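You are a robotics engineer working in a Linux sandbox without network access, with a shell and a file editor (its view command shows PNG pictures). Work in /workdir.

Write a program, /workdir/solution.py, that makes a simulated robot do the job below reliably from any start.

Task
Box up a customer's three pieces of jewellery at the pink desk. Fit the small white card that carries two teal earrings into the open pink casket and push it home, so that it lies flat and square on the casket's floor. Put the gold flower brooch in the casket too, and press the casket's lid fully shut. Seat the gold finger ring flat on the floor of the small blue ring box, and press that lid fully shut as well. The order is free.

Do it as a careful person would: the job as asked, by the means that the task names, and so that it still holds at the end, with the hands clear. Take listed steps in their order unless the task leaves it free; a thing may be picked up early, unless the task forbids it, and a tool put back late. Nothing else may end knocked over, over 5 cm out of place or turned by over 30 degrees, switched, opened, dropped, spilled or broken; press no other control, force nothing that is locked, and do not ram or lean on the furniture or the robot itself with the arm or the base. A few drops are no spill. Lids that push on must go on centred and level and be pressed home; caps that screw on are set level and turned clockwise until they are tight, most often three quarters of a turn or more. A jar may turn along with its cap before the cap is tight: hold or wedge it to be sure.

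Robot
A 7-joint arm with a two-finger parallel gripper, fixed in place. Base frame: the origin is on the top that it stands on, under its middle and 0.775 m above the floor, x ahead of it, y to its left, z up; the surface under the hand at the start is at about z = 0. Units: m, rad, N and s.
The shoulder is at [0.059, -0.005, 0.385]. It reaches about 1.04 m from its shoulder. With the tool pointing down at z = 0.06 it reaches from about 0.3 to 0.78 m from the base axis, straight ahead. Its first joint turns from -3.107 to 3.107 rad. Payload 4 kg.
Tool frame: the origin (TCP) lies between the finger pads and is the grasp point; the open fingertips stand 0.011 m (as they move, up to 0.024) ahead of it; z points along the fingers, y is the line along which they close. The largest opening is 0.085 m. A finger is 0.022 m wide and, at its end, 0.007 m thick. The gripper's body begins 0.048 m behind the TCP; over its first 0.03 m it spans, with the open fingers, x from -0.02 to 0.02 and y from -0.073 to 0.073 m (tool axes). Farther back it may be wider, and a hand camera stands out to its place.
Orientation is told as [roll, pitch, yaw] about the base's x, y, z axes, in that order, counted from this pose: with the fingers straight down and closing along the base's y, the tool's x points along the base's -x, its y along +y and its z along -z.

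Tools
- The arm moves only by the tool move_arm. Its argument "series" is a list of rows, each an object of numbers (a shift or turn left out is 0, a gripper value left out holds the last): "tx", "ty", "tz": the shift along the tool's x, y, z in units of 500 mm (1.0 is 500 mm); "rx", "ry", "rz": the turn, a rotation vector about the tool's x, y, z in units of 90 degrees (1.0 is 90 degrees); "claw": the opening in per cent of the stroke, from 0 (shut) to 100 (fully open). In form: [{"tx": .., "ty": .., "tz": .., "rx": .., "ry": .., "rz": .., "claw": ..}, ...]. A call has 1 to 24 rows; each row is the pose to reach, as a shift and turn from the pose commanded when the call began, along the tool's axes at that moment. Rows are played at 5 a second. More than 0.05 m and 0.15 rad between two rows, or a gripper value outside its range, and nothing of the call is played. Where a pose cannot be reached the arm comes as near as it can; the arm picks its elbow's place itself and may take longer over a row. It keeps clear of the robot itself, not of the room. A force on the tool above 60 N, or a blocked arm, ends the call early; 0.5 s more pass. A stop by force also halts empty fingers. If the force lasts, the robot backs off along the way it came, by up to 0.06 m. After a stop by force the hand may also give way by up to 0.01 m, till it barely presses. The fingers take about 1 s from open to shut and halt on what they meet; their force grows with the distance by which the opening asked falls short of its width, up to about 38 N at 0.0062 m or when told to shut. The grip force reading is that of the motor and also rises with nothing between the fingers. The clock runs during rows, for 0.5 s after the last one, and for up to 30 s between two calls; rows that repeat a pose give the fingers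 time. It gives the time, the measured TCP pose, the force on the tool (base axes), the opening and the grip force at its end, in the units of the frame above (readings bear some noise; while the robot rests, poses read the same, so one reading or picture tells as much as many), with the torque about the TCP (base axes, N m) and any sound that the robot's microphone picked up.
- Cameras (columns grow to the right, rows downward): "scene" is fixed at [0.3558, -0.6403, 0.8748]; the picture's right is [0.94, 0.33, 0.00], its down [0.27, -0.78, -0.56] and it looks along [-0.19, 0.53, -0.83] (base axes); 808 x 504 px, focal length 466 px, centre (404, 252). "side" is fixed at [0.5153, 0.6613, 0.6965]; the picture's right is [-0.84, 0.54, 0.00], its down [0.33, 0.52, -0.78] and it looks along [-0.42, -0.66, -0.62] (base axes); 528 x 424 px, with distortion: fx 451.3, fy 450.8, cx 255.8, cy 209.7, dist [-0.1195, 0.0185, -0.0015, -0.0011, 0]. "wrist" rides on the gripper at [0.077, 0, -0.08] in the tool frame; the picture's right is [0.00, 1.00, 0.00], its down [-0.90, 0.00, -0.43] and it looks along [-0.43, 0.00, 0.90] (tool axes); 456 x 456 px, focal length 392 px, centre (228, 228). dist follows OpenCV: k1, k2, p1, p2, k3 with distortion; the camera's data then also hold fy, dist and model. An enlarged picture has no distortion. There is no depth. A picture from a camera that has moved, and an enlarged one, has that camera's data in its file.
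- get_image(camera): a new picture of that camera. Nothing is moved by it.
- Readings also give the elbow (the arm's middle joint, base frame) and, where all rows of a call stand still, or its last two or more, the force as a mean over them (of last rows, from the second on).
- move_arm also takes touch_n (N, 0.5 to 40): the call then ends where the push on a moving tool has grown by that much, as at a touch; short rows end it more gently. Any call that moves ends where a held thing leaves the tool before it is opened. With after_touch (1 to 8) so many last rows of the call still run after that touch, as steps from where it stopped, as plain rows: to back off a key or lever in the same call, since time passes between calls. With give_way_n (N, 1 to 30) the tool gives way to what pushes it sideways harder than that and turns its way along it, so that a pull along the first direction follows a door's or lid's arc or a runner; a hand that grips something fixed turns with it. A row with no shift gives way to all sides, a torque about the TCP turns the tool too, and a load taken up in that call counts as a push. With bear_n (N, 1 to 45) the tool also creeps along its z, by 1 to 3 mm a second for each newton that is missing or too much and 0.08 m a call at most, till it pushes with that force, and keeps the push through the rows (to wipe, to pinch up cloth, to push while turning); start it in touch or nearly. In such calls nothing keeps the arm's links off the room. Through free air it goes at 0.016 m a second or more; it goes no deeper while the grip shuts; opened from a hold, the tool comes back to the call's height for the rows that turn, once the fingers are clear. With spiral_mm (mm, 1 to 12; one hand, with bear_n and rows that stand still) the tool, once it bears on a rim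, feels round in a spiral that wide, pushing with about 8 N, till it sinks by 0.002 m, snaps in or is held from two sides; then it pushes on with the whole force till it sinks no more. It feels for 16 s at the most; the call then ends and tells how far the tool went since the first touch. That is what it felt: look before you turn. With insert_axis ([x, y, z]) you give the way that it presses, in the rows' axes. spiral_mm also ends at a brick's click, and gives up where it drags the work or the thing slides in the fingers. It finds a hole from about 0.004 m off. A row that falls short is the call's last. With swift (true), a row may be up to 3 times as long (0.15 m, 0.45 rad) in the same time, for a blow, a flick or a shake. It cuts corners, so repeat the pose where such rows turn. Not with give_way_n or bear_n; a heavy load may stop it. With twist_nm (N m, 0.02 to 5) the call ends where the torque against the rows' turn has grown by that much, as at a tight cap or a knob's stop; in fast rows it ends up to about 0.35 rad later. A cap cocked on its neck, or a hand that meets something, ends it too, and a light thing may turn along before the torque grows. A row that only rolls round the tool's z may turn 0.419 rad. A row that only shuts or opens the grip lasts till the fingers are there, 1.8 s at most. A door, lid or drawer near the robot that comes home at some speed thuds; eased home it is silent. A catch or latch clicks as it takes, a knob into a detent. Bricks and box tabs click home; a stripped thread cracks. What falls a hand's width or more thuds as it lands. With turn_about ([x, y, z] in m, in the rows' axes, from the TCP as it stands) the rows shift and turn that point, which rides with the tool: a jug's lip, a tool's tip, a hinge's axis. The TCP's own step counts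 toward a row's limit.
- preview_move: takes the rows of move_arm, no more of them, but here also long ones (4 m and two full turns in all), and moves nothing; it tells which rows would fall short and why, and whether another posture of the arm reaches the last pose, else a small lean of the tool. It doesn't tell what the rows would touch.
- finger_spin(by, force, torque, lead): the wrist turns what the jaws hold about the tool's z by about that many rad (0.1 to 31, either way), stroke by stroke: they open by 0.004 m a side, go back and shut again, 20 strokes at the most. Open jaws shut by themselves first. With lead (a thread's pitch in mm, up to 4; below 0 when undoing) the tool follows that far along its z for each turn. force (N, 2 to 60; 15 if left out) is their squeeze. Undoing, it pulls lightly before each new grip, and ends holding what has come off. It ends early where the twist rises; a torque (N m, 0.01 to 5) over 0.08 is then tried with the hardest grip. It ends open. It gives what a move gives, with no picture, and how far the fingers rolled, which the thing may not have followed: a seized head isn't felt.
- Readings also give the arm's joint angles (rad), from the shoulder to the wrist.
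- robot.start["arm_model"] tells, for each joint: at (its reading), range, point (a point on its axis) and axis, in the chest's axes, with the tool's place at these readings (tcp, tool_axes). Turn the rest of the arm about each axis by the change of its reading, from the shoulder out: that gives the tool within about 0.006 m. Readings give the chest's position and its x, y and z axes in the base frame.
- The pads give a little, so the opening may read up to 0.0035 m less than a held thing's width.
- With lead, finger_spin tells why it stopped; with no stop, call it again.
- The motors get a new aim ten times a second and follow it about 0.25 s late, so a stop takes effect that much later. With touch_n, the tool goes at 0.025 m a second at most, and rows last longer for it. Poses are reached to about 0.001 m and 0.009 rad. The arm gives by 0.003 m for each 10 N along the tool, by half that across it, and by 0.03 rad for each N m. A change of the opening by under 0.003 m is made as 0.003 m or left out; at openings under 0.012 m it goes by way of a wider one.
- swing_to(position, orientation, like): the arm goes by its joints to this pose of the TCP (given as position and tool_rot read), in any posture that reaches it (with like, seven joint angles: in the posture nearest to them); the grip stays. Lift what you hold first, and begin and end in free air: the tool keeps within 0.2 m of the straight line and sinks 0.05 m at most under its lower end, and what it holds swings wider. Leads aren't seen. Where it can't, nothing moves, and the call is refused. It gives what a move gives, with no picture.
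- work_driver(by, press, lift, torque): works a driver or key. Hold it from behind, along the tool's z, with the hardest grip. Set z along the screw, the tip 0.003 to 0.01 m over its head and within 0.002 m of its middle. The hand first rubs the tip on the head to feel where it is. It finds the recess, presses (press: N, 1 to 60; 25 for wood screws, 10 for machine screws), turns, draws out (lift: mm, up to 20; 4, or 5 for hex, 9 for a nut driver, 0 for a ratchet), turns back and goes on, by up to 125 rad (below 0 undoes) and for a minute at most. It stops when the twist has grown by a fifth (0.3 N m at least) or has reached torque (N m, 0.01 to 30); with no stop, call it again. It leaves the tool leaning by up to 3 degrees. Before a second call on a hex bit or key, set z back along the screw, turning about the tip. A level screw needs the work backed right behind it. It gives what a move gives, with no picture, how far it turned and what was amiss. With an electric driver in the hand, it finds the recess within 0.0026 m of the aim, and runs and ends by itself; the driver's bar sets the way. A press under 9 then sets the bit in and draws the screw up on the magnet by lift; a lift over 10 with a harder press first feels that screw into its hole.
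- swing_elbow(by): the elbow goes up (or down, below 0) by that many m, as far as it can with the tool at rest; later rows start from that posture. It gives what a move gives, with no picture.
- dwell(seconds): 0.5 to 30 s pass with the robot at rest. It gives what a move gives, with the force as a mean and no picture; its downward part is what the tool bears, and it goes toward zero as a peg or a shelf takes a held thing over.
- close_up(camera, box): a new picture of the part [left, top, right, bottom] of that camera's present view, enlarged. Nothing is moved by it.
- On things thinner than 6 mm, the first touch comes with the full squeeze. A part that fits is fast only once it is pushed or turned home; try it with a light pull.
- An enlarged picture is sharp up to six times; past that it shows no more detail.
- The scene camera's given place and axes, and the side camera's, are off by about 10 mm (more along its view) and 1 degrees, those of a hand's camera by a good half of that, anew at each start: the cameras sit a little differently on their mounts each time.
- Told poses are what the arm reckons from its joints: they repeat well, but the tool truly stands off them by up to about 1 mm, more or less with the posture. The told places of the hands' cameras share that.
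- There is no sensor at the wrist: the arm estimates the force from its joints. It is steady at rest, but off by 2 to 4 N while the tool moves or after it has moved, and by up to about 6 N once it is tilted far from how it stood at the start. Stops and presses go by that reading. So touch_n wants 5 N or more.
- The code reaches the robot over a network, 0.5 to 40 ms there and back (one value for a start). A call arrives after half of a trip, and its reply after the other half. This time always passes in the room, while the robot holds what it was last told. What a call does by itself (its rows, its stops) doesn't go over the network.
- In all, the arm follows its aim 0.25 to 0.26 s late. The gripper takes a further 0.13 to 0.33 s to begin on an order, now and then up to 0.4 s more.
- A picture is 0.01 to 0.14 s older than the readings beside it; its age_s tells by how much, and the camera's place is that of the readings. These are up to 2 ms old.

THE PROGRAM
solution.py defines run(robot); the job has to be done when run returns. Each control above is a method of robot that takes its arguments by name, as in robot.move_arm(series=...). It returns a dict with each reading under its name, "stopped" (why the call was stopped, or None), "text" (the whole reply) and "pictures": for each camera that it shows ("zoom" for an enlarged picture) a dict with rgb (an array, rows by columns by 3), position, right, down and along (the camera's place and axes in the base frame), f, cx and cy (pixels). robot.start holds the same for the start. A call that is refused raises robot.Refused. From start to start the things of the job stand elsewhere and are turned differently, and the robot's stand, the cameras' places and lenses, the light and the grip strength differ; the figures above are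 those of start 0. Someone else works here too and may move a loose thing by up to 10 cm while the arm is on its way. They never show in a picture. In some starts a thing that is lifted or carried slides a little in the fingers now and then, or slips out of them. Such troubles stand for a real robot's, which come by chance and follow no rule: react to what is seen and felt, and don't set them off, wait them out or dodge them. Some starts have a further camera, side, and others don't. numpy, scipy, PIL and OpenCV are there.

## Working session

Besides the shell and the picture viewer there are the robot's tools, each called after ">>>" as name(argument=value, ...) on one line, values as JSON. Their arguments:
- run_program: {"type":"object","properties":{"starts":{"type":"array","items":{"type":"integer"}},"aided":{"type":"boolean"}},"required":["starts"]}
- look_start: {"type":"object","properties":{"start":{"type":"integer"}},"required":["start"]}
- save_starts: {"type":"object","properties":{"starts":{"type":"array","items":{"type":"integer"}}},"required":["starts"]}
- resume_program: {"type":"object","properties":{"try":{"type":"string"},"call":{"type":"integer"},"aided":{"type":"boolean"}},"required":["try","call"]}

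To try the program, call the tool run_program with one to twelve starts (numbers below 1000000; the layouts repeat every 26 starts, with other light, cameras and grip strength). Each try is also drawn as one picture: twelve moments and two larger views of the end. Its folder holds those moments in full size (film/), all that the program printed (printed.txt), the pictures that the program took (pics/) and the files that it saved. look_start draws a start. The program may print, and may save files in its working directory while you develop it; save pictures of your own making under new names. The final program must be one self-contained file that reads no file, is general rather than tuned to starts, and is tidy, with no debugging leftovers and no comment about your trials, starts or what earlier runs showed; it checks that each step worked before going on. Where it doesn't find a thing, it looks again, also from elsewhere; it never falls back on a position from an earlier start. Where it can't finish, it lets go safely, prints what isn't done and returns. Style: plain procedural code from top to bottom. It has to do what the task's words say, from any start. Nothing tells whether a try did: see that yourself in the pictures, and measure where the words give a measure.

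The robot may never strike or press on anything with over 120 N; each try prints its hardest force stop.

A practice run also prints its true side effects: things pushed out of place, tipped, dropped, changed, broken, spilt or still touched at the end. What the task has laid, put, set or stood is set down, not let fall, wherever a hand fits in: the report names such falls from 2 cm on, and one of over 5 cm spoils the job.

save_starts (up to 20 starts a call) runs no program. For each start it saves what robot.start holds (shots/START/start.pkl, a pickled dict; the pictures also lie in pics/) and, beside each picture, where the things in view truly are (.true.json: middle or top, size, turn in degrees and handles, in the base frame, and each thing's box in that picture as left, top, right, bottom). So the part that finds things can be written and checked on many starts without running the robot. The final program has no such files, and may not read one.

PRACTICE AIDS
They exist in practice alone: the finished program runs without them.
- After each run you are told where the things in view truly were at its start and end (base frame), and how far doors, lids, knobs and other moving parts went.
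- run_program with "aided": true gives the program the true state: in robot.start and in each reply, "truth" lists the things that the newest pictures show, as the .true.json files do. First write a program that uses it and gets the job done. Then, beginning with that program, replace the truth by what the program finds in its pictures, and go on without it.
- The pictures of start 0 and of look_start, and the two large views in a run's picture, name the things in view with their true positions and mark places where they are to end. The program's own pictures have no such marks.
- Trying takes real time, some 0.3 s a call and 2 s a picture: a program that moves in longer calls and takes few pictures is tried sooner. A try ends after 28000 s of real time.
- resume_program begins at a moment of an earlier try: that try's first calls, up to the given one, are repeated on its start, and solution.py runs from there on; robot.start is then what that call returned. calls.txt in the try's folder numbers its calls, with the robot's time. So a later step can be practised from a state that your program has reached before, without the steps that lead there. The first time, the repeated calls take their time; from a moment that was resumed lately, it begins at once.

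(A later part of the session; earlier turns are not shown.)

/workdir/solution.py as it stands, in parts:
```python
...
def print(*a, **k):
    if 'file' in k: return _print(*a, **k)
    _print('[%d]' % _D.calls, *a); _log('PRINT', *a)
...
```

```bash
cd /workdir && cat src/b_see.py; cat build.sh; awk 'length>120' core.py | head; python3 -m pyflakes core.py 2>&1 | head
```

```text
# ------------------------------------------------------------------------------------ seeing

def make_view(picture, blocks, cast):
    """A picture with its camera's data, its colour cast, and the blocks that hide parts of it."""
    return Record(rgb=np.array(picture['rgb'], np.uint8), cast=cast, blocks=blocks, peaks={},
                  eye=np.array(picture['position']), focal=picture['f'],
                  axes=np.array([picture['right'], picture['down'], picture['along']]).T,
                  centre=np.array([picture['cx'], picture['cy']]) - 0.5)


def shades_of(view):
    """Each pixel's brightness, redness and blueness on a logarithmic scale, without the cast."""
    red, green, blue = np.log(cv2.GaussianBlur(view.rgb.astype(np.float32), (0, 0), 0.7) + 6).transpose(2, 0, 1)
    return np.dstack([green, red - green, blue - green]) - view.cast


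def colours_of(view):
    """How much each pixel is of each colour."""
    light, red, blue = np.ascontiguousarray(shades_of(view).transpose(2, 0, 1))
    gold = ramp(-blue, 0.05, 0.45) * ramp(red, -0.1, 0.05)
    return {
        'gold': gold,
        'wine or gold': np.maximum(ramp(red, 0.45, 0.65) * ramp(blue, -0.1, 0.0), gold),
        'teal': ramp(-red, 0.1, 0.5) * ramp(blue, 0.35, 0.15),
        'dull teal': ramp(-red, -0.05, 0.1) * ramp(blue, 0.35, 0.15),
        'blue': ramp(blue, 0.1, 0.3) * ramp(red, 0.1, -0.1),
        'pale': ramp(abs(red), 0.35, 0.2) * ramp(abs(blue + 0.05), 0.45, 0.25),
        'light': light,
        'warm': -blue,
        'brass': -blue - 0.5 * light,
    }


def colour_cast(views):
    """How far the light and the camera put the desk, the commonest pink thing, off its own tint."""
    pixels = np.vstack([np.dstack([shades_of(view) + view.cast, view.rgb[..., 0]])[::4, ::4].reshape(-1, 4)
                        for view in views])
    pink = pixels[(pixels[:, 1] > 0.1) & (pixels[:, 2] > -0.1) & (pixels[:, 3] > 80) & (pixels[:, 3] < 245)]
    if len(pink) < 100:
        return np.zeros(3, np.float32)
    desk = pink[pink[:, 1] > np.percentile(pink[:, 1], 75) - 0.17]
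    return (np.median(desk[:, :3], 0) - DESK_TINT).astype(np.float32)


def project(view, points):
    local = (points - view.eye) @ view.axes
    return local[..., :2] / np.maximum(local[..., 2:], 1e-3) * view.focal + view.centre


def in_picture(view, points, border=2):
    pixels = project(view, points)
    return ((pixels > border) & (pixels < np.array(view.rgb.shape[1::-1]) - 1 - border)).all(-1)


def sample(image, pixels):
    pixels = pixels.astype(np.float32)
    return cv2.remap(image, pixels[..., 0], pixels[..., 1], cv2.INTER_LINEAR)


def from_above(view, image, corner, cell, size, z):
    """The image laid on the level z, as a square array indexed by x and y from the corner."""
    plane = np.array([[0, cell, corner[0]], [cell, 0, corner[1]], [0, 0, z]])
    plane[:, 2] -= view.eye
    camera = np.array([[view.focal, 0, view.centre[0]], [0, view.focal, view.centre[1]], [0, 0, 1]])
    warp = camera @ view.axes.T @ plane
    laid = cv2.warpPerspective(image, warp, (size, size), flags=cv2.INTER_LINEAR | cv2.WARP_INVERSE_MAP)
    steps = np.arange(size, dtype=np.float32)
    return laid * (warp[2, 0] * steps + warp[2, 1] * steps[:, None] + warp[2, 2] > 0)


def calibrate(views, opening):
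    """The wrist camera's shift and turn on its mount, from the fingers' outline on the desk."""
    redness = np.max([view.rgb[..., 0] * np.exp(-view.cast[1]) - view.rgb[..., 1] for view in views], 0)
    desk = cv2.GaussianBlur(redness, (0, 0), 0.7) > 0.55 * np.median(redness)
    distance = ndimage.distance_transform_edt(desk) - ndimage.distance_transform_edt(~desk)
    distance = cv2.GaussianBlur(distance - 0.5 * np.sign(distance), (0, 0), 1.0)
    inner, tip = opening / 2, fingertip(opening)
    outline = np.vstack([
        lattice([PAD_HALF], inner + np.linspace(0.001, 0.005, 6), [tip - 0.0039]),
        lattice(np.linspace(-0.004, 0.004, 6), [inner], [tip]),
        lattice([-PAD_HALF], [inner], tip - np.linspace(0.007, 0.022, 8)),
        lattice([PAD_HALF], [inner + PAD_THICK], tip - np.linspace(0.0045, 0.0065, 2))])
    outline = np.vstack([outline, outline * [1, -1, 1]])

    def misfit(fix):
        lens = Record(eye=LENS + fix[:3], axes=Rotation.from_rotvec(fix[3:]).as_matrix() @ LENS_AXES,
                      focal=views[0].focal, centre=views[0].centre)
        off = ndimage.map_coordinates(distance, project(lens, outline).T[::-1], order=1, mode='nearest')
        return np.r_[off / 1.5, fix[:3] @ LENS_AXES / [0.004, 0.004, 0.008], fix[3:] / 0.006]

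    fix = np.zeros(6)
    for scale in (10, 3, 1):
        fix = least_squares(misfit, fix, loss='soft_l1', f_scale=scale, x_scale=0.001).x
    if np.mean(misfit(fix) ** 2) > 0.8:
        raise Trouble('the fingers did not stand out against the desk')
    return fix


def correct(view, fix):
    """Move a wrist view's camera to where the calibration puts it."""
    tool = view.axes @ LENS_AXES.T
    view.eye = view.eye + tool @ fix[:3]
    view.axes = tool @ Rotation.from_rotvec(fix[3:]).as_matrix() @ LENS_AXES
    return view


def marks(name):
    """What a thing looks like: tests, each a colour, a constant and weighted sets of points.

    A test comes to about 1 on the thing and to 0 or less elsewhere.
    """
    arcs = [(k * np.pi / 3, (k + 1) * np.pi / 3) for k in range(6)]
    if name == 'ring':
        band, hole, outside = (circle(radius, 0.004) for radius in (0.0095, 0.003, 0.014))
        tests = [('brass', 0, (2.6, circle(0.0095, 0.004, 4, *arc)), (-1.3, circle(0.014, 0.004, 4, *arc)),
                  (-1.3, circle(0.004, 0.004, 4, *arc))) for arc in arcs]
        tests += [('warm', 0, (6, band), (-6, outside)), ('warm', 1.2, (6, outside), (-6, hole)),
                  ('light', 1.1, (2.5, outside), (-2.5, hole)), ('gold', 1.2, (-1.5, outside))]
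        return tests + [('gold', 1.5, (5, outside), (-5, np.roll(outside, k, 0)[[0, 1, 8, 9]])) for k in (0, 2, 4, 6)]
    if name == 'brooch':
        tests = [('gold', 0, (1.1, circle(0.0165, 0.005, 6, *arc)), (-1.1, circle(0.023, 0.005, 6, *arc)))
                 for arc in arcs]
        return tests + [('gold', 0, (1.2, circle(0.010, 0.007)))]
    if name == 'card':
        drops = [lattice(np.linspace(-0.013, 0.001, 5), [y], [0.005]) for y in (-0.0107, 0.0107)]
        studs = lattice([0.0105], [-0.0107, 0.0107], [0.003])
        tests = [('teal', 0, (1.1, drop), (-1.1, drop + [0, y, 0])) for drop in drops for y in (-0.009, 0.009)]
        tests.append(('gold', 0, (1.7, studs), (-1.7, studs - [0.03, 0, 0])))
        return tests + [('pale', 0, (1.0, side(PIECES[name].half - 0.004, 0.001, k))) for k in range(4)]
    box = BOXES[name]
    hinge, lid_axes = lid_frame(box, LID_OPEN - np.linspace(0, 0.01 / box.half[0] / 2, 5))
    clasp = hinge + np.vstack([lid_axes @ [-2 * box.half[0] - 0.002, y, 0.003] for y in (-0.003, 0.003)])
    beside = np.vstack([clasp + [0, y, 0] for y in (-0.018, 0.018)])
    tests = [('gold', 0, (4.5, clasp), (-4.5, beside))]
    for k in (1, 2, 3):
        rim = side(box.half - WALL / 2, box.rim, k)
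        if name == 'ring box':
            tests.append(('blue', 0, (1.3, rim), (-1.3, side(box.half + 0.012, box.rim, k))))
        else:
            within, lining = (side(box.half - steps * WALL, box.rim, k) for steps in (3, 6))
            tests += [('light', 0, (1.6, rim), (-1.6, within)), ('wine or gold', 0, (1.1, lining))]
    if name == 'ring box':
        lining = lattice([-0.013, -0.004], [-0.013, 0, 0.013], [box.floor])
        return tests + [('pale', 0, (1.0, lining)), ('blue', 0, (1.6, beside))]
    front = hinge + lattice([-2 * box.half[0]], np.linspace(-0.045, 0.045, 10), [0.012]) @ lid_axes[1].T
    return tests + [('wine or gold', 1.4, (-2.5, front))]


def scan(view, name, centre, reach, base=0.0, cell=0.002):
    """The poses within reach of the centre that best fit a thing's marks, as (score, pose), best first."""
    tests, colours = marks(name), colours_of(view)
    border = int(0.085 / cell)
    count = 2 * int(reach / cell) + 1
    corner = np.asarray(centre[:2]) - cell * (count // 2 + border)
    blur = max(0.3, 0.4 * cell * view.focal / (view.eye[2] - base))
    layers = {}

    def mean(colour, points, direction):
        key = colour, points[0, 2]
        if key not in layers:
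            image = cv2.GaussianBlur(colours[colour], (0, 0), blur)
            layers[key] = from_above(view, image, corner, cell, count + 2 * border, base + key[1])
        shifts = np.round(placed(points, (0, 0, direction))[:, :2] / cell).astype(int) + border
        return sum(layers[key][i:i + count, j:j + count] for i, j in shifts) / len(shifts)

    scores, directions = np.zeros((2, count, count))
    is_round = name in PIECES and PIECES[name].round
    for direction in [0.0] if is_round else np.radians(np.arange(0, 360, 5)):
        total = 0
        for colour, constant, *terms in tests:
            value = constant + sum(weight * mean(colour, points, direction) for weight, points in terms)
            total = total + 1 / np.maximum(value, 0.03)
        directions[len(tests) / total > scores] = direction
        scores = np.maximum(scores, len(tests) / total)
    whole = from_above(view, np.ones_like(colours['pale']), corner + cell * border, cell, count, base)
    scores *= ndimage.minimum_filter(whole, int(0.03 / cell), mode='nearest') > 0.9
    peaks = []
    for _ in range(3):
        index = np.unravel_index(scores.argmax(), scores.shape)
        peaks.append((scores[index], np.r_[corner + cell * (border + np.array(index)), directions[index]]))
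        cv2.circle(scores, (int(index[1]), int(index[0])), int(0.03 / cell), 0, -1)
    return peaks


def outline(name):
    """Points on a thing's level edges and the outward direction at each."""
    box = BOXES.get(name)
    if name == 'card':
        rectangles = [(PIECES[name].half, 0.001)]
    elif name == 'ring box':
        rectangles = [(box.half, box.rim), (box.half, 0.0)]
    else:
        rectangles = [(box.half, box.rim), (box.half - WALL, box.rim), (box.half - WALL, box.floor)]
    # Little of the ring box shows beside the fingers, so its points stand closer.
    count = 32 if name == 'ring box' else 14
    points = [side(half, z, k, count, 1 - 0.004 / max(half)) for half, z in rectangles for k in range(4)]
    normals = [np.tile(circle(1, 0, 4)[k], (count, 1)) for _ in rectangles for k in range(4)]
    return np.vstack(points), np.vstack(normals)


def fit_edges(view, name, pose, blocks, base=0.0, spread=(0.002, 0.002, 0.04)):
    """Settle a pose on the edges that can be seen, with some play in size; also gives their crispness (0 to 1)."""
    points, normals = outline(name)
    points = points + [0, 0, base]
    seen = np.ones(len(points), bool)
    image = shades_of(view) if name == 'casket' else colours_of(view)['pale' if name == 'card' else 'blue']
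    if name == 'ring box':
        # Its silhouette is the foot of the walls that face the camera and the rim of the others.
        facing = ((view.eye - placed(points, pose)) * placed(normals, pose * [0, 0, 1])).sum(1) > 0
        seen = facing == (points[:, 2] == 0)
    if name in BOXES:
        seen &= (normals[:, 0] < 0.5) | (points[:, 2] == BOXES[name].floor)
    for shift in (-0.0005, 0.0005):
        where = placed(points + [0, 0, 0.0008] + shift * normals, pose)
        seen &= in_picture(view, where, 12) & ~hidden(where, view.eye, blocks)
    if seen.sum() < 14:
        return pose, 0.0
    points, normals = points[seen], normals[seen]
    pixel = (view.eye[2] - base) / view.focal
    random = np.random.default_rng(0)
    guess, cover = np.r_[pose, 1.0], np.diag(np.square([*spread, 0.015]))
    for gap in np.geomspace(0.0014, max(0.0004, pixel), 10):
        blurred = cv2.GaussianBlur(image, (0, 0), 0.6 * gap / pixel)
        trials = random.multivariate_normal(guess, cover, 600)
        sized = points * np.c_[trials[:, 3], trials[:, 3], np.ones(len(trials))][:, None]
        inner, outer = [sample(blurred, project(view, placed(sized + shift * normals, trials[:, :3])))
                        for shift in (-gap, gap)]
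        contrast = np.linalg.norm(inner - outer, axis=-1) if image.ndim == 3 else inner - outer
        crisp = np.tanh(contrast / 0.4).mean(1)
        doubt = 20 * (trials[:, 3] - 1) ** 2 + 15 * np.linalg.norm(trials[:, :2] - pose[:2], axis=1)
        best = trials[np.argsort(doubt - crisp)[:30]]
        guess, cover = best.mean(0), 0.75 * np.cov(best.T) + 0.25 * cover
    return guess[:3], crisp.max()


#!/bin/bash
cd /workdir; cat src/[a-f]_*.py > core.py
if [ "$1" = dev ]; then cat core.py src/z_dev.py $2 > solution.py; else cp core.py solution.py; fi
python3 -c "import solution"
python3.13: No module named pyflakes
```

```bash
cd /workdir && ./build.sh && cp -r src src_047 && cp solution.py sol_047.py && python3 - <<'E'
import ast,re
s=open('solution.py').read()
t=ast.parse(s)
names=[]
for n in t.body:
    if isinstance(n,(ast.FunctionDef,ast.ClassDef)): names.append(n.name)
    elif isinstance(n,ast.Assign):
        for x in n.targets:
            for y in ast.walk(x):
                if isinstance(y,ast.Name): names.append(y.id)
    elif isinstance(n,(ast.Import,ast.ImportFrom)):
        for a in n.names: names.append(a.asname or a.name)
for n in names:
    c=len(re.findall(r'\b'+n+r'\b',s))
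    if c<2: print('unused',n)
# unused locals / args
for f in ast.walk(t):
    if isinstance(f,ast.FunctionDef):
        st={x.id for x in ast.walk(f) if isinstance(x,ast.Name) and isinstance(x.ctx,ast.Store)}|{a.arg for a in f.args.args}
        ld={x.id for x in ast.walk(f) if isinstance(x,ast.Name) and isinstance(x.ctx,ast.Load)}
        u=st-ld-{'_'}
        if u: print(f.name,u)
print(len(s.splitlines()))
E
grep -n -i -E "truth|open\(|pickle|debug|start [0-9]|trial|TODO|aided" solution.py; grep -n "print(" solution.py
```

```text
1693
430:        trials = random.multivariate_normal(guess, cover, 600)
431:        sized = points * np.c_[trials[:, 3], trials[:, 3], np.ones(len(trials))][:, None]
432:        inner, outer = [sample(blurred, project(view, placed(sized + shift * normals, trials[:, :3])))
436:        doubt = 20 * (trials[:, 3] - 1) ** 2 + 15 * np.linalg.norm(trials[:, :2] - pose[:2], axis=1)
437:        best = trials[np.argsort(doubt - crisp)[:30]]
1625:            print(f'{step.__name__}: {trouble}')
1633:            print(f'{step.__name__}: {trouble}')
1672:        print('Not done: the desk could not be surveyed, so nothing was packed.')
1691:        print('Not done: ' + '; '.join(undone) + '.')
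1693:        print('All three pieces are packed and both lids are shut.')
```

>>> run_program(starts=[400,401,402,403,404,405,406,407,408,409,410,411])

```text
start 400: the program ran to its end; ended at 294 s after 220 calls; force stops 0; side effects: none; picture: runs/047_start400/film.png
truly, at the start (base frame, m): drop earring card middle [0.316, -0.262, 0.005], turned 145.0 degrees; pink trinket casket top [0.283, -0.099, 0.024], turned -45.0 degrees; flower brooch middle [0.294, 0.181, 0.005], turned 44.0 degrees; pink trinket casket lid middle [0.327, -0.055, 0.078], turned to 100.0 degrees (shut 0.0, open 100.0); finger ring middle [0.263, -0.226, 0.003], turned 102.0 degrees; blue ring box top [0.403, -0.191, 0.012], turned -135.0 degrees; blue ring box lid middle [0.431, -0.219, 0.043], turned to 100.0 degrees (shut 0.0, open 100.0); marker cap middle [0.497, 0.114, 0.164], turned -135.0 degrees; wire bead necklace middle [0.643, -0.03, 0.163], turned 155.0 degrees; pompom pen middle [0.508, 0.153, 0.103], turned -135.0 degrees; wire bead necklace middle [0.7, -0.026, 0.181], turned 65.0 degrees; wire bead necklace middle [0.709, -0.006, 0.181], turned 65.0 degrees; wire bead necklace middle [0.676, -0.077, 0.172], turned -115.0 degrees; wire bead necklace middle [0.667, -0.097, 0.163], turned -115.0 degrees; hand gel cap middle [0.569, -0.11, 0.097], turned -135.0 degrees; pencil middle [0.527, 0.124, 0.079], turned -135.0 degrees
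truly, at the end (base frame, m): drop earring card middle [0.29, -0.107, 0.029], turned 135.0 degrees; pink trinket casket top [0.283, -0.099, 0.024], turned -45.0 degrees; flower brooch middle [0.259, -0.073, 0.029], turned -22.0 degrees; pink trinket casket lid middle [0.283, -0.099, 0.057], turned to -0.0 degrees (shut 0.0, open 100.0); finger ring middle [0.404, -0.191, 0.015], turned 106.0 degrees; blue ring box top [0.403, -0.191, 0.012], turned -135.0 degrees; blue ring box lid middle [0.403, -0.19, 0.033], turned to -0.0 degrees (shut 0.0, open 100.0); trinket casket middle [0.283, -0.099, 0.02], turned -45.0 degrees; card terminal ok key middle [0.389, -0.031, 0.02], slid to -0.0 (shut 0.0, open 0.003); ring box middle [0.403, -0.191, 0.01], turned -135.0 degrees; card terminal middle [0.442, -0.046, 0.021], turned -127.0 degrees; marker cap middle [0.497, 0.114, 0.164], turned -135.0 degrees; owl picture tile middle [0.509, -0.306, 0.14], turned -138.0 degrees; size marker middle [0.411, 0.05, 0.009], turned -85.0 degrees; hand gel cap middle [0.569, -0.11, 0.097], turned -135.0 degrees; size marker middle [0.455, 0.026, 0.009], turned -115.0 degrees
truly, parts that move: pink trinket casket lid turns from 0 (shut) to 100 (open) degrees: 100 at the start, -0 to 100 on the way, -0 at the end; blue ring box lid turns from 0 (shut) to 100 (open) degrees: 100 at the start, -0 to 100 on the way, -0 at the end; card terminal ok key slides from 0 (shut) to 3 (open) mm: -0 at the start, -0 to -0 on the way, -0 at the end; cash register seven key slides from 0 (shut) to 3 (open) mm: -0 at the start, -0 to -0 on the way, -0 at the end; cash register five key slides from 0 (shut) to 3 (open) mm: -0 at the start, -0 to -0 on the way, -0 at the end; cash register one key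 slides from 0 (shut) to 3 (open) mm: -0 at the start, -0 to -0 on the way, -0 at the end; cash register four key slides from 0 (shut) to 3 (open) mm: -0 at the start, -0 to -0 on the way, -0 at the end; cash register eight key slides from 0 (shut) to 3 (open) mm: -0 at the start, -0 to -0 on the way, -0 at the end
pack: the fingers closed to 0 mm, which is not the ring
All three pieces are packed and both lids are shut.

start 401: the program ran to its end; ended at 266 s after 186 calls; force stops 0; side effects: none; picture: runs/047_start401/film.png
truly, at the start (base frame, m): drop earring card middle [0.281, -0.347, 0.005], turned 52.0 degrees; pink trinket casket top [0.283, -0.099, 0.024], turned -45.0 degrees; flower brooch middle [0.271, 0.291, 0.005], turned -82.0 degrees; pink trinket casket lid middle [0.327, -0.055, 0.078], turned to 100.0 degrees (shut 0.0, open 100.0); finger ring middle [0.187, -0.218, 0.003], turned -121.0 degrees; blue ring box top [0.403, -0.191, 0.012], turned -135.0 degrees; blue ring box lid middle [0.431, -0.219, 0.043], turned to 100.0 degrees (shut 0.0, open 100.0); church picture tile middle [0.431, -0.384, 0.14], turned -133.0 degrees; cash register one key middle [0.47, -0.463, 0.129], slid to -0.0 (shut 0.0, open 0.003); cash register four key middle [0.5, -0.433, 0.142], slid to -0.0 (shut 0.0, open 0.003); cash register seven key middle [0.53, -0.403, 0.155], slid to -0.0 (shut 0.0, open 0.003); cash register two key middle [0.5, -0.492, 0.129], slid to -0.0 (shut 0.0, open 0.003); cash register five key middle [0.529, -0.462, 0.142], slid to -0.0 (shut 0.0, open 0.003); owl picture tile middle [0.509, -0.306, 0.14], turned -138.0 degrees; cash register eight key middle [0.559, -0.433, 0.155], slid to -0.0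 (shut 0.0, open 0.003); cash register three key middle [0.529, -0.521, 0.129], slid to -0.0 (shut 0.0, open 0.003)
truly, at the end (base frame, m): drop earring card middle [0.291, -0.109, 0.029], turned 135.0 degrees; pink trinket casket top [0.283, -0.099, 0.024], turned -45.0 degrees; flower brooch middle [0.257, -0.075, 0.029], turned -153.0 degrees; pink trinket casket lid middle [0.283, -0.099, 0.057], turned to -0.0 degrees (shut 0.0, open 100.0); finger ring middle [0.403, -0.191, 0.015], turned -16.0 degrees; blue ring box top [0.403, -0.191, 0.012], turned -135.0 degrees; blue ring box lid middle [0.403, -0.191, 0.033], turned to -0.0 degrees (shut 0.0, open 100.0); trinket casket middle [0.283, -0.099, 0.02], turned -45.0 degrees; card terminal ok key middle [0.389, -0.031, 0.02], slid to -0.0 (shut 0.0, open 0.003); ring box middle [0.403, -0.191, 0.01], turned -135.0 degrees; card terminal middle [0.442, -0.046, 0.021], turned -127.0 degrees; marker cap middle [0.497, 0.114, 0.164], turned -135.0 degrees; owl picture tile middle [0.509, -0.306, 0.14], turned -138.0 degrees; size marker middle [0.411, 0.05, 0.009], turned -85.0 degrees; hand gel cap middle [0.569, -0.11, 0.097], turned -135.0 degrees; size marker middle [0.455, 0.026, 0.009], turned -115.0 degrees
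truly, parts that move: pink trinket casket lid turns from 0 (shut) to 100 (open) degrees: 100 at the start, -0 to 100 on the way, -0 at the end; blue ring box lid turns from 0 (shut) to 100 (open) degrees: 100 at the start, -0 to 100 on the way, -0 at the end; cash register one key slides from 0 (shut) to 3 (open) mm: -0 at the start, -0 to -0 on the way, -0 at the end; cash register four key slides from 0 (shut) to 3 (open) mm: -0 at the start, -0 to -0 on the way, -0 at the end; cash register seven key slides from 0 (shut) to 3 (open) mm: -0 at the start, -0 to -0 on the way, -0 at the end; cash register two key slides from 0 (shut) to 3 (open) mm: -0 at the start, -0 to -0 on the way, -0 at the end; cash register five key slides from 0 (shut) to 3 (open) mm: -0 at the start, -0 to -0 on the way, -0 at the end; cash register eight key slides from 0 (shut) to 3 (open) mm: -0 at the start, -0 to -0 on the way, -0 at the end
All three pieces are packed and both lids are shut.

start 402: the program ran to its end; ended at 282 s after 198 calls; force stops 0; side effects: none; picture: runs/047_start402/film.png
truly, at the start (base frame, m): drop earring card middle [0.248, -0.257, 0.005], turned -175.0 degrees; pink trinket casket top [0.283, -0.099, 0.024], turned -45.0 degrees; flower brooch middle [0.152, 0.151, 0.005], turned -36.0 degrees; pink trinket casket lid middle [0.327, -0.055, 0.078], turned to 100.0 degrees (shut 0.0, open 100.0); finger ring middle [0.175, -0.233, 0.003], turned -131.0 degrees; blue ring box top [0.403, -0.191, 0.012], turned -135.0 degrees; blue ring box lid middle [0.431, -0.219, 0.043], turned to 100.0 degrees (shut 0.0, open 100.0); church picture tile middle [0.431, -0.384, 0.14], turned -133.0 degrees; cash register one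 key middle [0.47, -0.463, 0.129], slid to -0.0 (shut 0.0, open 0.003); cash register four key middle [0.5, -0.433, 0.142], slid to -0.0 (shut 0.0, open 0.003); cash register seven key middle [0.53, -0.403, 0.155], slid to -0.0 (shut 0.0, open 0.003); owl picture tile middle [0.509, -0.306, 0.14], turned -138.0 degrees; cash register two key middle [0.5, -0.492, 0.129], slid to -0.0 (shut 0.0, open 0.003); cash register five key middle [0.529, -0.462, 0.142], slid to -0.0 (shut 0.0, open 0.003); lace box lid middle [0.492, -0.306, 0.082], turned -133.0 degrees; cash register three key middle [0.529, -0.521, 0.129], slid to -0.0 (shut 0.0, open 0.003)
truly, at the end (base frame, m): drop earring card middle [0.29, -0.107, 0.029], turned 135.0 degrees; pink trinket casket top [0.281, -0.097, 0.024], turned -45.0 degrees; flower brooch middle [0.254, -0.075, 0.029], turned -153.0 degrees; pink trinket casket lid middle [0.281, -0.097, 0.057], turned to -0.0 degrees (shut 0.0, open 100.0); finger ring middle [0.402, -0.192, 0.015], turned -34.0 degrees; blue ring box top [0.403, -0.192, 0.012], turned -134.0 degrees; blue ring box lid middle [0.402, -0.191, 0.033], turned to -0.0 degrees (shut 0.0, open 100.0); trinket casket middle [0.281, -0.097, 0.02], turned -45.0 degrees; card terminal ok key middle [0.389, -0.031, 0.02], slid to -0.0 (shut 0.0, open 0.003); ring box middle [0.403, -0.192, 0.01], turned -134.0 degrees; card terminal middle [0.442, -0.046, 0.021], turned -127.0 degrees; marker cap middle [0.497, 0.114, 0.164], turned -135.0 degrees; owl picture tile middle [0.509, -0.306, 0.14], turned -138.0 degrees; size marker middle [0.411, 0.05, 0.009], turned -85.0 degrees; hand gel cap middle [0.569, -0.11, 0.097], turned -135.0 degrees; church picture tile middle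 [0.431, -0.384, 0.14], turned -133.0 degrees
truly, parts that move: pink trinket casket lid turns from 0 (shut) to 100 (open) degrees: 100 at the start, -0 to 100 on the way, -0 at the end; blue ring box lid turns from 0 (shut) to 100 (open) degrees: 100 at the start, -0 to 100 on the way, -0 at the end; cash register one key slides from 0 (shut) to 3 (open) mm: -0 at the start, -0 to -0 on the way, -0 at the end; cash register four key slides from 0 (shut) to 3 (open) mm: -0 at the start, -0 to -0 on the way, -0 at the end; cash register seven key slides from 0 (shut) to 3 (open) mm: -0 at the start, -0 to -0 on the way, -0 at the end; cash register two key slides from 0 (shut) to 3 (open) mm: -0 at the start, -0 to -0 on the way, -0 at the end; cash register five key slides from 0 (shut) to 3 (open) mm: -0 at the start, -0 to -0 on the way, -0 at the end; cash register three key slides from 0 (shut) to 3 (open) mm: -0 at the start, -0 to -0 on the way, -0 at the end
All three pieces are packed and both lids are shut.

start 403: the program ran to its end; ended at 263 s after 192 calls; force stops 0; side effects: none; picture: runs/047_start403/film.png
truly, at the start (base frame, m): drop earring card middle [0.326, -0.309, 0.005], turned 139.0 degrees; pink trinket casket top [0.283, -0.099, 0.024], turned -45.0 degrees; flower brooch middle [0.177, -0.025, 0.005], turned -177.0 degrees; pink trinket casket lid middle [0.327, -0.055, 0.078], turned to 100.0 degrees (shut 0.0, open 100.0); finger ring middle [0.156, -0.223, 0.003], turned 115.0 degrees; blue ring box top [0.403, -0.191, 0.012], turned -135.0 degrees; blue ring box lid middle [0.431, -0.219, 0.043], turned to 100.0 degrees (shut 0.0, open 100.0); church picture tile middle [0.431, -0.384, 0.14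], turned -133.0 degrees; cash register one key middle [0.47, -0.463, 0.129], slid to -0.0 (shut 0.0, open 0.003); cash register four key middle [0.5, -0.433, 0.142], slid to -0.0 (shut 0.0, open 0.003); cash register two key middle [0.5, -0.492, 0.129], slid to -0.0 (shut 0.0, open 0.003); cash register five key middle [0.529, -0.462, 0.142], slid to -0.0 (shut 0.0, open 0.003); cash register seven key middle [0.53, -0.403, 0.155], slid to -0.0 (shut 0.0, open 0.003); cash register three key middle [0.529, -0.521, 0.129], slid to -0.0 (shut 0.0, open 0.003); cash register eight key middle [0.559, -0.433, 0.155], slid to -0.0 (shut 0.0, open 0.003); owl picture tile middle [0.509, -0.306, 0.14], turned -138.0 degrees
truly, at the end (base frame, m): drop earring card middle [0.29, -0.108, 0.029], turned 134.0 degrees; pink trinket casket top [0.283, -0.099, 0.024], turned -45.0 degrees; flower brooch middle [0.257, -0.077, 0.029], turned 21.0 degrees; pink trinket casket lid middle [0.283, -0.099, 0.057], turned to -0.0 degrees (shut 0.0, open 100.0); finger ring middle [0.403, -0.191, 0.015], turned -135.0 degrees; blue ring box top [0.403, -0.191, 0.012], turned -135.0 degrees; blue ring box lid middle [0.403, -0.19, 0.033], turned to -0.0 degrees (shut 0.0, open 100.0); trinket casket middle [0.283, -0.099, 0.02], turned -45.0 degrees; card terminal ok key middle [0.389, -0.031, 0.02], slid to -0.0 (shut 0.0, open 0.003); ring box middle [0.403, -0.191, 0.01], turned -135.0 degrees; card terminal middle [0.442, -0.046, 0.021], turned -127.0 degrees; marker cap middle [0.497, 0.114, 0.164], turned -135.0 degrees; owl picture tile middle [0.509, -0.306, 0.14], turned -138.0 degrees; size marker middle [0.411, 0.05, 0.009], turned -85.0 degrees; hand gel cap middle [0.569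, -0.11, 0.097], turned -135.0 degrees; size marker middle [0.455, 0.026, 0.009], turned -115.0 degrees
truly, parts that move: pink trinket casket lid turns from 0 (shut) to 100 (open) degrees: 100 at the start, -0 to 100 on the way, -0 at the end; blue ring box lid turns from 0 (shut) to 100 (open) degrees: 100 at the start, -0 to 100 on the way, -0 at the end; cash register one key slides from 0 (shut) to 3 (open) mm: -0 at the start, -0 to -0 on the way, -0 at the end; cash register four key slides from 0 (shut) to 3 (open) mm: -0 at the start, -0 to -0 on the way, -0 at the end; cash register two key slides from 0 (shut) to 3 (open) mm: -0 at the start, -0 to -0 on the way, -0 at the end; cash register five key slides from 0 (shut) to 3 (open) mm: -0 at the start, -0 to -0 on the way, -0 at the end; cash register seven key slides from 0 (shut) to 3 (open) mm: -0 at the start, -0 to -0 on the way, -0 at the end; cash register three key slides from 0 (shut) to 3 (open) mm: -0 at the start, -0 to -0 on the way, -0 at the end
All three pieces are packed and both lids are shut.

start 404: the program ran to its end; ended at 301 s after 227 calls; force stops 0; side effects: none; picture: runs/047_start404/film.png
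truly, at the start (base frame, m): drop earring card middle [0.226, -0.291, 0.005], turned -56.0 degrees; pink trinket casket top [0.283, -0.099, 0.024], turned -45.0 degrees; flower brooch middle [0.162, -0.011, 0.005], turned 111.0 degrees; pink trinket casket lid middle [0.327, -0.055, 0.078], turned to 100.0 degrees (shut 0.0, open 100.0); finger ring middle [0.153, -0.271, 0.003], turned 53.0 degrees; blue ring box top [0.403, -0.191, 0.012], turned -135.0 degrees; blue ring box lid middle [0.431, -0.219, 0.043], turned to 100.0 degrees (shut 0.0, open 100.0); church picture tile middle [0.431, -0.384, 0.14], turned -133.0 degrees; cash register one key middle [0.47, -0.463, 0.129], slid to -0.0 (shut 0.0, open 0.003); cash register four key middle [0.5, -0.433, 0.142], slid to -0.0 (shut 0.0, open 0.003); cash register two key middle [0.5, -0.492, 0.129], slid to -0.0 (shut 0.0, open 0.003); cash register five key middle [0.529, -0.462, 0.142], slid to -0.0 (shut 0.0, open 0.003); cash register seven key middle [0.53, -0.403, 0.155], slid to -0.0 (shut 0.0, open 0.003); cash register three key middle [0.529, -0.521, 0.129], slid to -0.0 (shut 0.0, open 0.003); cash register eight key middle [0.559, -0.433, 0.155], slid to -0.0 (shut 0.0, open 0.003); cash register six key middle [0.559, -0.492, 0.142], slid to -0.0 (shut 0.0, open 0.003)
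truly, at the end (base frame, m): drop earring card middle [0.289, -0.105, 0.029], turned -45.0 degrees; pink trinket casket top [0.283, -0.099, 0.024], turned -45.0 degrees; flower brooch middle [0.257, -0.075, 0.029], turned -22.0 degrees; pink trinket casket lid middle [0.283, -0.099, 0.057], turned to -0.0 degrees (shut 0.0, open 100.0); finger ring middle [0.403, -0.191, 0.015], turned 46.0 degrees; blue ring box top [0.403, -0.191, 0.012], turned -135.0 degrees; blue ring box lid middle [0.403, -0.19, 0.033], turned to -0.0 degrees (shut 0.0, open 100.0); trinket casket middle [0.283, -0.099, 0.02], turned -45.0 degrees; card terminal ok key middle [0.389, -0.031, 0.02], slid to -0.0 (shut 0.0, open 0.003); ring box middle [0.403, -0.191, 0.01], turned -135.0 degrees; card terminal middle [0.442, -0.046, 0.021], turned -127.0 degrees; marker cap middle [0.497, 0.114, 0.164], turned -135.0 degrees; owl picture tile middle [0.509, -0.306, 0.14], turned -138.0 degrees; size marker middle [0.411, 0.05, 0.009], turned -85.0 degrees; hand gel cap middle [0.569, -0.11, 0.097], turned -135.0 degrees; size marker middle [0.455, 0.026, 0.009], turned -115.0 degrees
truly, parts that move: pink trinket casket lid turns from 0 (shut) to 100 (open) degrees: 100 at the start, -0 to 100 on the way, -0 at the end; blue ring box lid turns from 0 (shut) to 100 (open) degrees: 100 at the start, -0 to 100 on the way, -0 at the end; cash register one key slides from 0 (shut) to 3 (open) mm: -0 at the start, -0 to -0 on the way, -0 at the end; cash register four key slides from 0 (shut) to 3 (open) mm: -0 at the start, -0 to -0 on the way, -0 at the end; cash register two key slides from 0 (shut) to 3 (open) mm: -0 at the start, -0 to -0 on the way, -0 at the end; cash register five key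 slides from 0 (shut) to 3 (open) mm: -0 at the start, -0 to -0 on the way, -0 at the end; cash register seven key slides from 0 (shut) to 3 (open) mm: -0 at the start, -0 to -0 on the way, -0 at the end; cash register three key slides from 0 (shut) to 3 (open) mm: -0 at the start, -0 to -0 on the way, -0 at the end
pack: the card slipped out of the fingers
All three pieces are packed and both lids are shut.

start 405: the program ran to its end; ended at 249 s after 181 calls; force stops 0; side effects: none; picture: runs/047_start405/film.png
truly, at the start (base frame, m): drop earring card middle [-0.001, -0.259, 0.005], turned 126.0 degrees; pink trinket casket top [0.13, -0.27, 0.024], turned -90.0 degrees; flower brooch middle [0.296, -0.197, 0.005], turned -148.0 degrees; pink trinket casket lid middle [0.193, -0.27, 0.078], turned to 100.0 degrees (shut 0.0, open 100.0); finger ring middle [0.155, -0.368, 0.003], turned 48.0 degrees; blue ring box top [0.15, -0.42, 0.012], turned 180.0 degrees; blue ring box lid middle [0.15, -0.46, 0.043], turned to 100.0 degrees (shut 0.0, open 100.0); owl picture tile middle [0.143, -0.576, 0.14], turned 177.0 degrees; rose picture tile middle [0.253, -0.576, 0.14], turned -172.0 degrees; hand gel cap middle [0.324, -0.48, 0.097], turned 180.0 degrees; lace box lid middle [0.132, -0.564, 0.082], turned -178.0 degrees; church picture tile middle [0.033, -0.576, 0.14], turned -178.0 degrees; ring box middle [0.15, -0.42, 0.01], turned 180.0 degrees; card terminal middle [0.28, -0.345, 0.021], turned -172.0 degrees; card terminal ok key middle [0.253, -0.297, 0.02], slid to -0.0 (shut 0.0, open 0.003); hand gel bottle middle [0.324, -0.48, 0.05], turned 180.0 degrees
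truly, at the end (base frame, m): drop earring card middle [0.13, -0.282, 0.029], turned 90.0 degrees; pink trinket casket top [0.13, -0.27, 0.024], turned -90.0 degrees; flower brooch middle [0.129, -0.234, 0.029], turned 157.0 degrees; pink trinket casket lid middle [0.13, -0.27, 0.057], turned to -0.0 degrees (shut 0.0, open 100.0); finger ring middle [0.15, -0.421, 0.015], turned 59.0 degrees; blue ring box top [0.15, -0.42, 0.012], turned 180.0 degrees; blue ring box lid middle [0.15, -0.419, 0.033], turned to -0.0 degrees (shut 0.0, open 100.0); trinket casket middle [0.13, -0.27, 0.02], turned -90.0 degrees; card terminal ok key middle [0.253, -0.297, 0.02], slid to -0.0 (shut 0.0, open 0.003); ring box middle [0.15, -0.42, 0.01], turned 180.0 degrees; card terminal middle [0.28, -0.345, 0.021], turned -172.0 degrees; marker cap middle [0.432, -0.271, 0.164], turned 180.0 degrees; size marker middle [0.326, -0.256, 0.009], turned -130.0 degrees; owl picture tile middle [0.143, -0.576, 0.14], turned 177.0 degrees; hand gel cap middle [0.324, -0.48, 0.097], turned 180.0 degrees; size marker middle [0.34, -0.303, 0.009], turned -160.0 degrees
truly, parts that move: pink trinket casket lid turns from 0 (shut) to 100 (open) degrees: 100 at the start, -0 to 100 on the way, -0 at the end; blue ring box lid turns from 0 (shut) to 100 (open) degrees: 100 at the start, -0 to 100 on the way, -0 at the end; card terminal ok key slides from 0 (shut) to 3 (open) mm: -0 at the start, -0 to -0 on the way, -0 at the end; cash register seven key slides from 0 (shut) to 3 (open) mm: -0 at the start, -0 to -0 on the way, -0 at the end; cash register four key slides from 0 (shut) to 3 (open) mm: -0 at the start, -0 to -0 on the way, -0 at the end; cash register one key slides from 0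 (shut) to 3 (open) mm: -0 at the start, -0 to -0 on the way, -0 at the end; cash register eight key slides from 0 (shut) to 3 (open) mm: -0 at the start, -0 to -0 on the way, -0 at the end; cash register five key slides from 0 (shut) to 3 (open) mm: -0 at the start, -0 to -0 on the way, -0 at the end
All three pieces are packed and both lids are shut.

start 406: the program ran to its end; ended at 462 s after 358 calls; force stops 0; side effects: boxed ring was dropped, not set down; picture: runs/047_start406/film.png
truly, at the start (base frame, m): drop earring card middle [0.224, -0.378, 0.005], turned -30.0 degrees; pink trinket casket top [0.283, -0.099, 0.024], turned -45.0 degrees; flower brooch middle [0.255, 0.313, 0.005], turned 164.0 degrees; pink trinket casket lid middle [0.327, -0.055, 0.078], turned to 100.0 degrees (shut 0.0, open 100.0); finger ring middle [0.262, -0.442, 0.003], turned 42.0 degrees; blue ring box top [0.403, -0.191, 0.012], turned -135.0 degrees; blue ring box lid middle [0.431, -0.219, 0.043], turned to 100.0 degrees (shut 0.0, open 100.0); wire bead necklace middle [0.643, -0.03, 0.163], turned 155.0 degrees; wire bead necklace middle [0.676, -0.077, 0.172], turned -115.0 degrees; wire bead necklace middle [0.667, -0.097, 0.163], turned -115.0 degrees; wire bead necklace middle [0.7, -0.026, 0.181], turned 65.0 degrees; wire bead necklace middle [0.709, -0.006, 0.181], turned 65.0 degrees; hand gel cap middle [0.569, -0.111, 0.097], turned -135.0 degrees; marker cap middle [0.497, 0.114, 0.164], turned -135.0 degrees; wire bead necklace middle [0.733, -0.073, 0.172], turned -25.0 degrees; rose picture tile middle [0.586, -0.229, 0.14], turned -127.0 degrees
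truly, at the end (base frame, m): drop earring card middle [0.291, -0.107, 0.029], turned -46.0 degrees; pink trinket casket top [0.283, -0.099, 0.024], turned -45.0 degrees; flower brooch middle [0.259, -0.074, 0.029], turned 66.0 degrees; pink trinket casket lid middle [0.283, -0.099, 0.057], turned to -0.0 degrees (shut 0.0, open 100.0); finger ring middle [0.405, -0.193, 0.015], turned -74.0 degrees; blue ring box top [0.405, -0.192, 0.012], turned -135.0 degrees; blue ring box lid middle [0.405, -0.192, 0.033], turned to -0.0 degrees (shut 0.0, open 100.0); trinket casket middle [0.283, -0.099, 0.02], turned -45.0 degrees; card terminal ok key middle [0.39, -0.03, 0.02], slid to -0.0 (shut 0.0, open 0.003); ring box middle [0.405, -0.192, 0.01], turned -135.0 degrees; card terminal middle [0.444, -0.043, 0.021], turned -125.0 degrees; owl picture tile middle [0.509, -0.306, 0.14], turned -138.0 degrees; marker cap middle [0.497, 0.114, 0.164], turned -135.0 degrees; size marker middle [0.411, 0.05, 0.009], turned -85.0 degrees; hand gel cap middle [0.569, -0.111, 0.097], turned -135.0 degrees; church picture tile middle [0.431, -0.384, 0.14], turned -133.0 degrees
truly, parts that move: pink trinket casket lid turns from 0 (shut) to 100 (open) degrees: 100 at the start, -0 to 100 on the way, -0 at the end; blue ring box lid turns from 0 (shut) to 100 (open) degrees: 100 at the start, -0 to 100 on the way, -0 at the end; card terminal ok key slides from 0 (shut) to 3 (open) mm: -0 at the start, -0 to -0 on the way, -0 at the end; cash register seven key slides from 0 (shut) to 3 (open) mm: -0 at the start, -0 to -0 on the way, -0 at the end; cash register four key slides from 0 (shut) to 3 (open) mm: -0 at the start, -0 to -0 on the way, -0 at the end; cash register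 eight key slides from 0 (shut) to 3 (open) mm: -0 at the start, -0 to -0 on the way, -0 at the end; cash register one key slides from 0 (shut) to 3 (open) mm: -0 at the start, -0 to -0 on the way, -0 at the end; cash register two key slides from 0 (shut) to 3 (open) mm: -0 at the start, -0 to -0 on the way, -0 at the end
pack: the fingers closed to 0 mm, which is not the ring
pack: the ring did not reach the floor of the ring box
pack: the ring slipped out of the fingers
All three pieces are packed and both lids are shut.

start 407: the program ran to its end; ended at 294 s after 199 calls; force stops 0; side effects: none; picture: runs/047_start407/film.png
truly, at the start (base frame, m): drop earring card middle [0.226, -0.285, 0.005], turned -95.0 degrees; pink trinket casket top [0.283, -0.099, 0.024], turned -45.0 degrees; flower brooch middle [0.263, 0.25, 0.005], turned 77.0 degrees; pink trinket casket lid middle [0.327, -0.055, 0.078], turned to 100.0 degrees (shut 0.0, open 100.0); finger ring middle [0.365, -0.499, 0.003], turned -11.0 degrees; blue ring box top [0.403, -0.191, 0.012], turned -135.0 degrees; blue ring box lid middle [0.431, -0.219, 0.043], turned to 100.0 degrees (shut 0.0, open 100.0); church picture tile middle [0.431, -0.384, 0.14], turned -133.0 degrees; cash register one key middle [0.47, -0.463, 0.129], slid to -0.0 (shut 0.0, open 0.003); cash register four key middle [0.5, -0.433, 0.142], slid to -0.0 (shut 0.0, open 0.003); cash register two key middle [0.499, -0.492, 0.129], slid to -0.0 (shut 0.0, open 0.003); cash register seven key middle [0.529, -0.403, 0.155], slid to -0.0 (shut 0.0, open 0.003); cash register five key middle [0.529, -0.462, 0.142], slid to -0.0 (shut 0.0, open 0.003); owl picture tile middle [0.509, -0.306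, 0.14], turned -138.0 degrees; cash register three key middle [0.529, -0.521, 0.129], slid to -0.0 (shut 0.0, open 0.003); cash register eight key middle [0.559, -0.433, 0.155], slid to -0.0 (shut 0.0, open 0.003)
truly, at the end (base frame, m): drop earring card middle [0.289, -0.106, 0.029], turned -45.0 degrees; pink trinket casket top [0.281, -0.098, 0.024], turned -45.0 degrees; flower brooch middle [0.257, -0.073, 0.029], turned 3.0 degrees; pink trinket casket lid middle [0.281, -0.098, 0.057], turned to -0.0 degrees (shut 0.0, open 100.0); blue ring box top [0.403, -0.191, 0.012], turned -135.0 degrees; blue ring box lid middle [0.403, -0.191, 0.033], turned to -0.0 degrees (shut 0.0, open 100.0); trinket casket middle [0.281, -0.098, 0.02], turned -45.0 degrees; card terminal ok key middle [0.389, -0.031, 0.02], slid to -0.0 (shut 0.0, open 0.003); ring box middle [0.403, -0.191, 0.01], turned -135.0 degrees; card terminal middle [0.442, -0.046, 0.021], turned -127.0 degrees; marker cap middle [0.497, 0.114, 0.164], turned -135.0 degrees; owl picture tile middle [0.509, -0.306, 0.14], turned -138.0 degrees; size marker middle [0.411, 0.05, 0.009], turned -85.0 degrees; hand gel cap middle [0.569, -0.111, 0.097], turned -135.0 degrees; size marker middle [0.455, 0.026, 0.009], turned -115.0 degrees; church picture tile middle [0.431, -0.384, 0.14], turned -133.0 degrees
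truly, parts that move: pink trinket casket lid turns from 0 (shut) to 100 (open) degrees: 100 at the start, -0 to 100 on the way, -0 at the end; blue ring box lid turns from 0 (shut) to 100 (open) degrees: 100 at the start, -0 to 100 on the way, -0 at the end; cash register one key slides from 0 (shut) to 3 (open) mm: -0 at the start, -0 to -0 on the way, -0 at the end; cash register four key slides from 0 (shut) to 3 (open) mm: -0 at the start, -0 to -0 on the way, -0 at the end; cash register two key slides from 0 (shut) to 3 (open) mm: -0 at the start, -0 to -0 on the way, -0 at the end; cash register seven key slides from 0 (shut) to 3 (open) mm: -0 at the start, -0 to -0 on the way, -0 at the end; cash register five key slides from 0 (shut) to 3 (open) mm: -0 at the start, -0 to -0 on the way, -0 at the end; cash register three key slides from 0 (shut) to 3 (open) mm: -0 at the start, -0 to -0 on the way, -0 at the end
All three pieces are packed and both lids are shut.

start 408: the program ran to its end; ended at 311 s after 217 calls; force stops 0; side effects: none; picture: runs/047_start408/film.png
truly, at the start (base frame, m): drop earring card middle [0.301, -0.44, 0.005], turned -144.0 degrees; pink trinket casket top [0.283, -0.099, 0.024], turned -45.0 degrees; flower brooch middle [0.173, 0.049, 0.005], turned 111.0 degrees; pink trinket casket lid middle [0.327, -0.055, 0.078], turned to 100.0 degrees (shut 0.0, open 100.0); finger ring middle [0.185, -0.329, 0.003], turned 53.0 degrees; blue ring box top [0.403, -0.191, 0.012], turned -135.0 degrees; blue ring box lid middle [0.431, -0.219, 0.043], turned to 100.0 degrees (shut 0.0, open 100.0); church picture tile middle [0.431, -0.384, 0.14], turned -133.0 degrees; cash register seven key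 middle [0.53, -0.403, 0.155], slid to -0.0 (shut 0.0, open 0.003); owl picture tile middle [0.509, -0.306, 0.14], turned -138.0 degrees; cash register four key middle [0.5, -0.433, 0.142], slid to -0.0 (shut 0.0, open 0.003); cash register one key middle [0.47, -0.463, 0.129], slid to -0.0 (shut 0.0, open 0.003); cash register eight key middle [0.559, -0.433, 0.155], slid to -0.0 (shut 0.0, open 0.003); cash register five key middle [0.529, -0.462, 0.142], slid to -0.0 (shut 0.0, open 0.003); lace box lid middle [0.492, -0.306, 0.082], turned -133.0 degrees; cash register two key middle [0.5, -0.492, 0.129], slid to -0.0 (shut 0.0, open 0.003)
truly, at the end (base frame, m): drop earring card middle [0.292, -0.106, 0.029], turned -45.0 degrees; pink trinket casket top [0.283, -0.099, 0.024], turned -45.0 degrees; flower brooch middle [0.262, -0.073, 0.029], turned -23.0 degrees; pink trinket casket lid middle [0.283, -0.099, 0.057], turned to -0.0 degrees (shut 0.0, open 100.0); finger ring middle [0.403, -0.189, 0.015], turned 104.0 degrees; blue ring box top [0.404, -0.191, 0.012], turned -135.0 degrees; blue ring box lid middle [0.404, -0.191, 0.033], turned to -0.0 degrees (shut 0.0, open 100.0); trinket casket middle [0.283, -0.099, 0.02], turned -45.0 degrees; card terminal ok key middle [0.389, -0.031, 0.02], slid to -0.0 (shut 0.0, open 0.003); ring box middle [0.404, -0.191, 0.01], turned -135.0 degrees; card terminal middle [0.442, -0.046, 0.021], turned -127.0 degrees; marker cap middle [0.497, 0.114, 0.164], turned -135.0 degrees; owl picture tile middle [0.509, -0.306, 0.14], turned -138.0 degrees; size marker middle [0.411, 0.05, 0.009], turned -85.0 degrees; hand gel cap middle [0.569, -0.11, 0.097], turned -135.0 degrees; size marker middle [0.455, 0.026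, 0.009], turned -115.0 degrees
truly, parts that move: pink trinket casket lid turns from 0 (shut) to 100 (open) degrees: 100 at the start, -0 to 100 on the way, -0 at the end; blue ring box lid turns from 0 (shut) to 100 (open) degrees: 100 at the start, -0 to 100 on the way, -0 at the end; cash register seven key slides from 0 (shut) to 3 (open) mm: -0 at the start, -0 to -0 on the way, -0 at the end; cash register four key slides from 0 (shut) to 3 (open) mm: -0 at the start, -0 to -0 on the way, -0 at the end; cash register one key slides from 0 (shut) to 3 (open) mm: -0 at the start, -0 to -0 on the way, -0 at the end; cash register eight key slides from 0 (shut) to 3 (open) mm: -0 at the start, -0 to -0 on the way, -0 at the end; cash register five key slides from 0 (shut) to 3 (open) mm: -0 at the start, -0 to -0 on the way, -0 at the end; cash register two key slides from 0 (shut) to 3 (open) mm: -0 at the start, -0 to -0 on the way, -0 at the end
pack: the ring slipped out of the fingers
All three pieces are packed and both lids are shut.

start 409: the program ran to its end; ended at 261 s after 185 calls; force stops 0; side effects: none; picture: runs/047_start409/film.png
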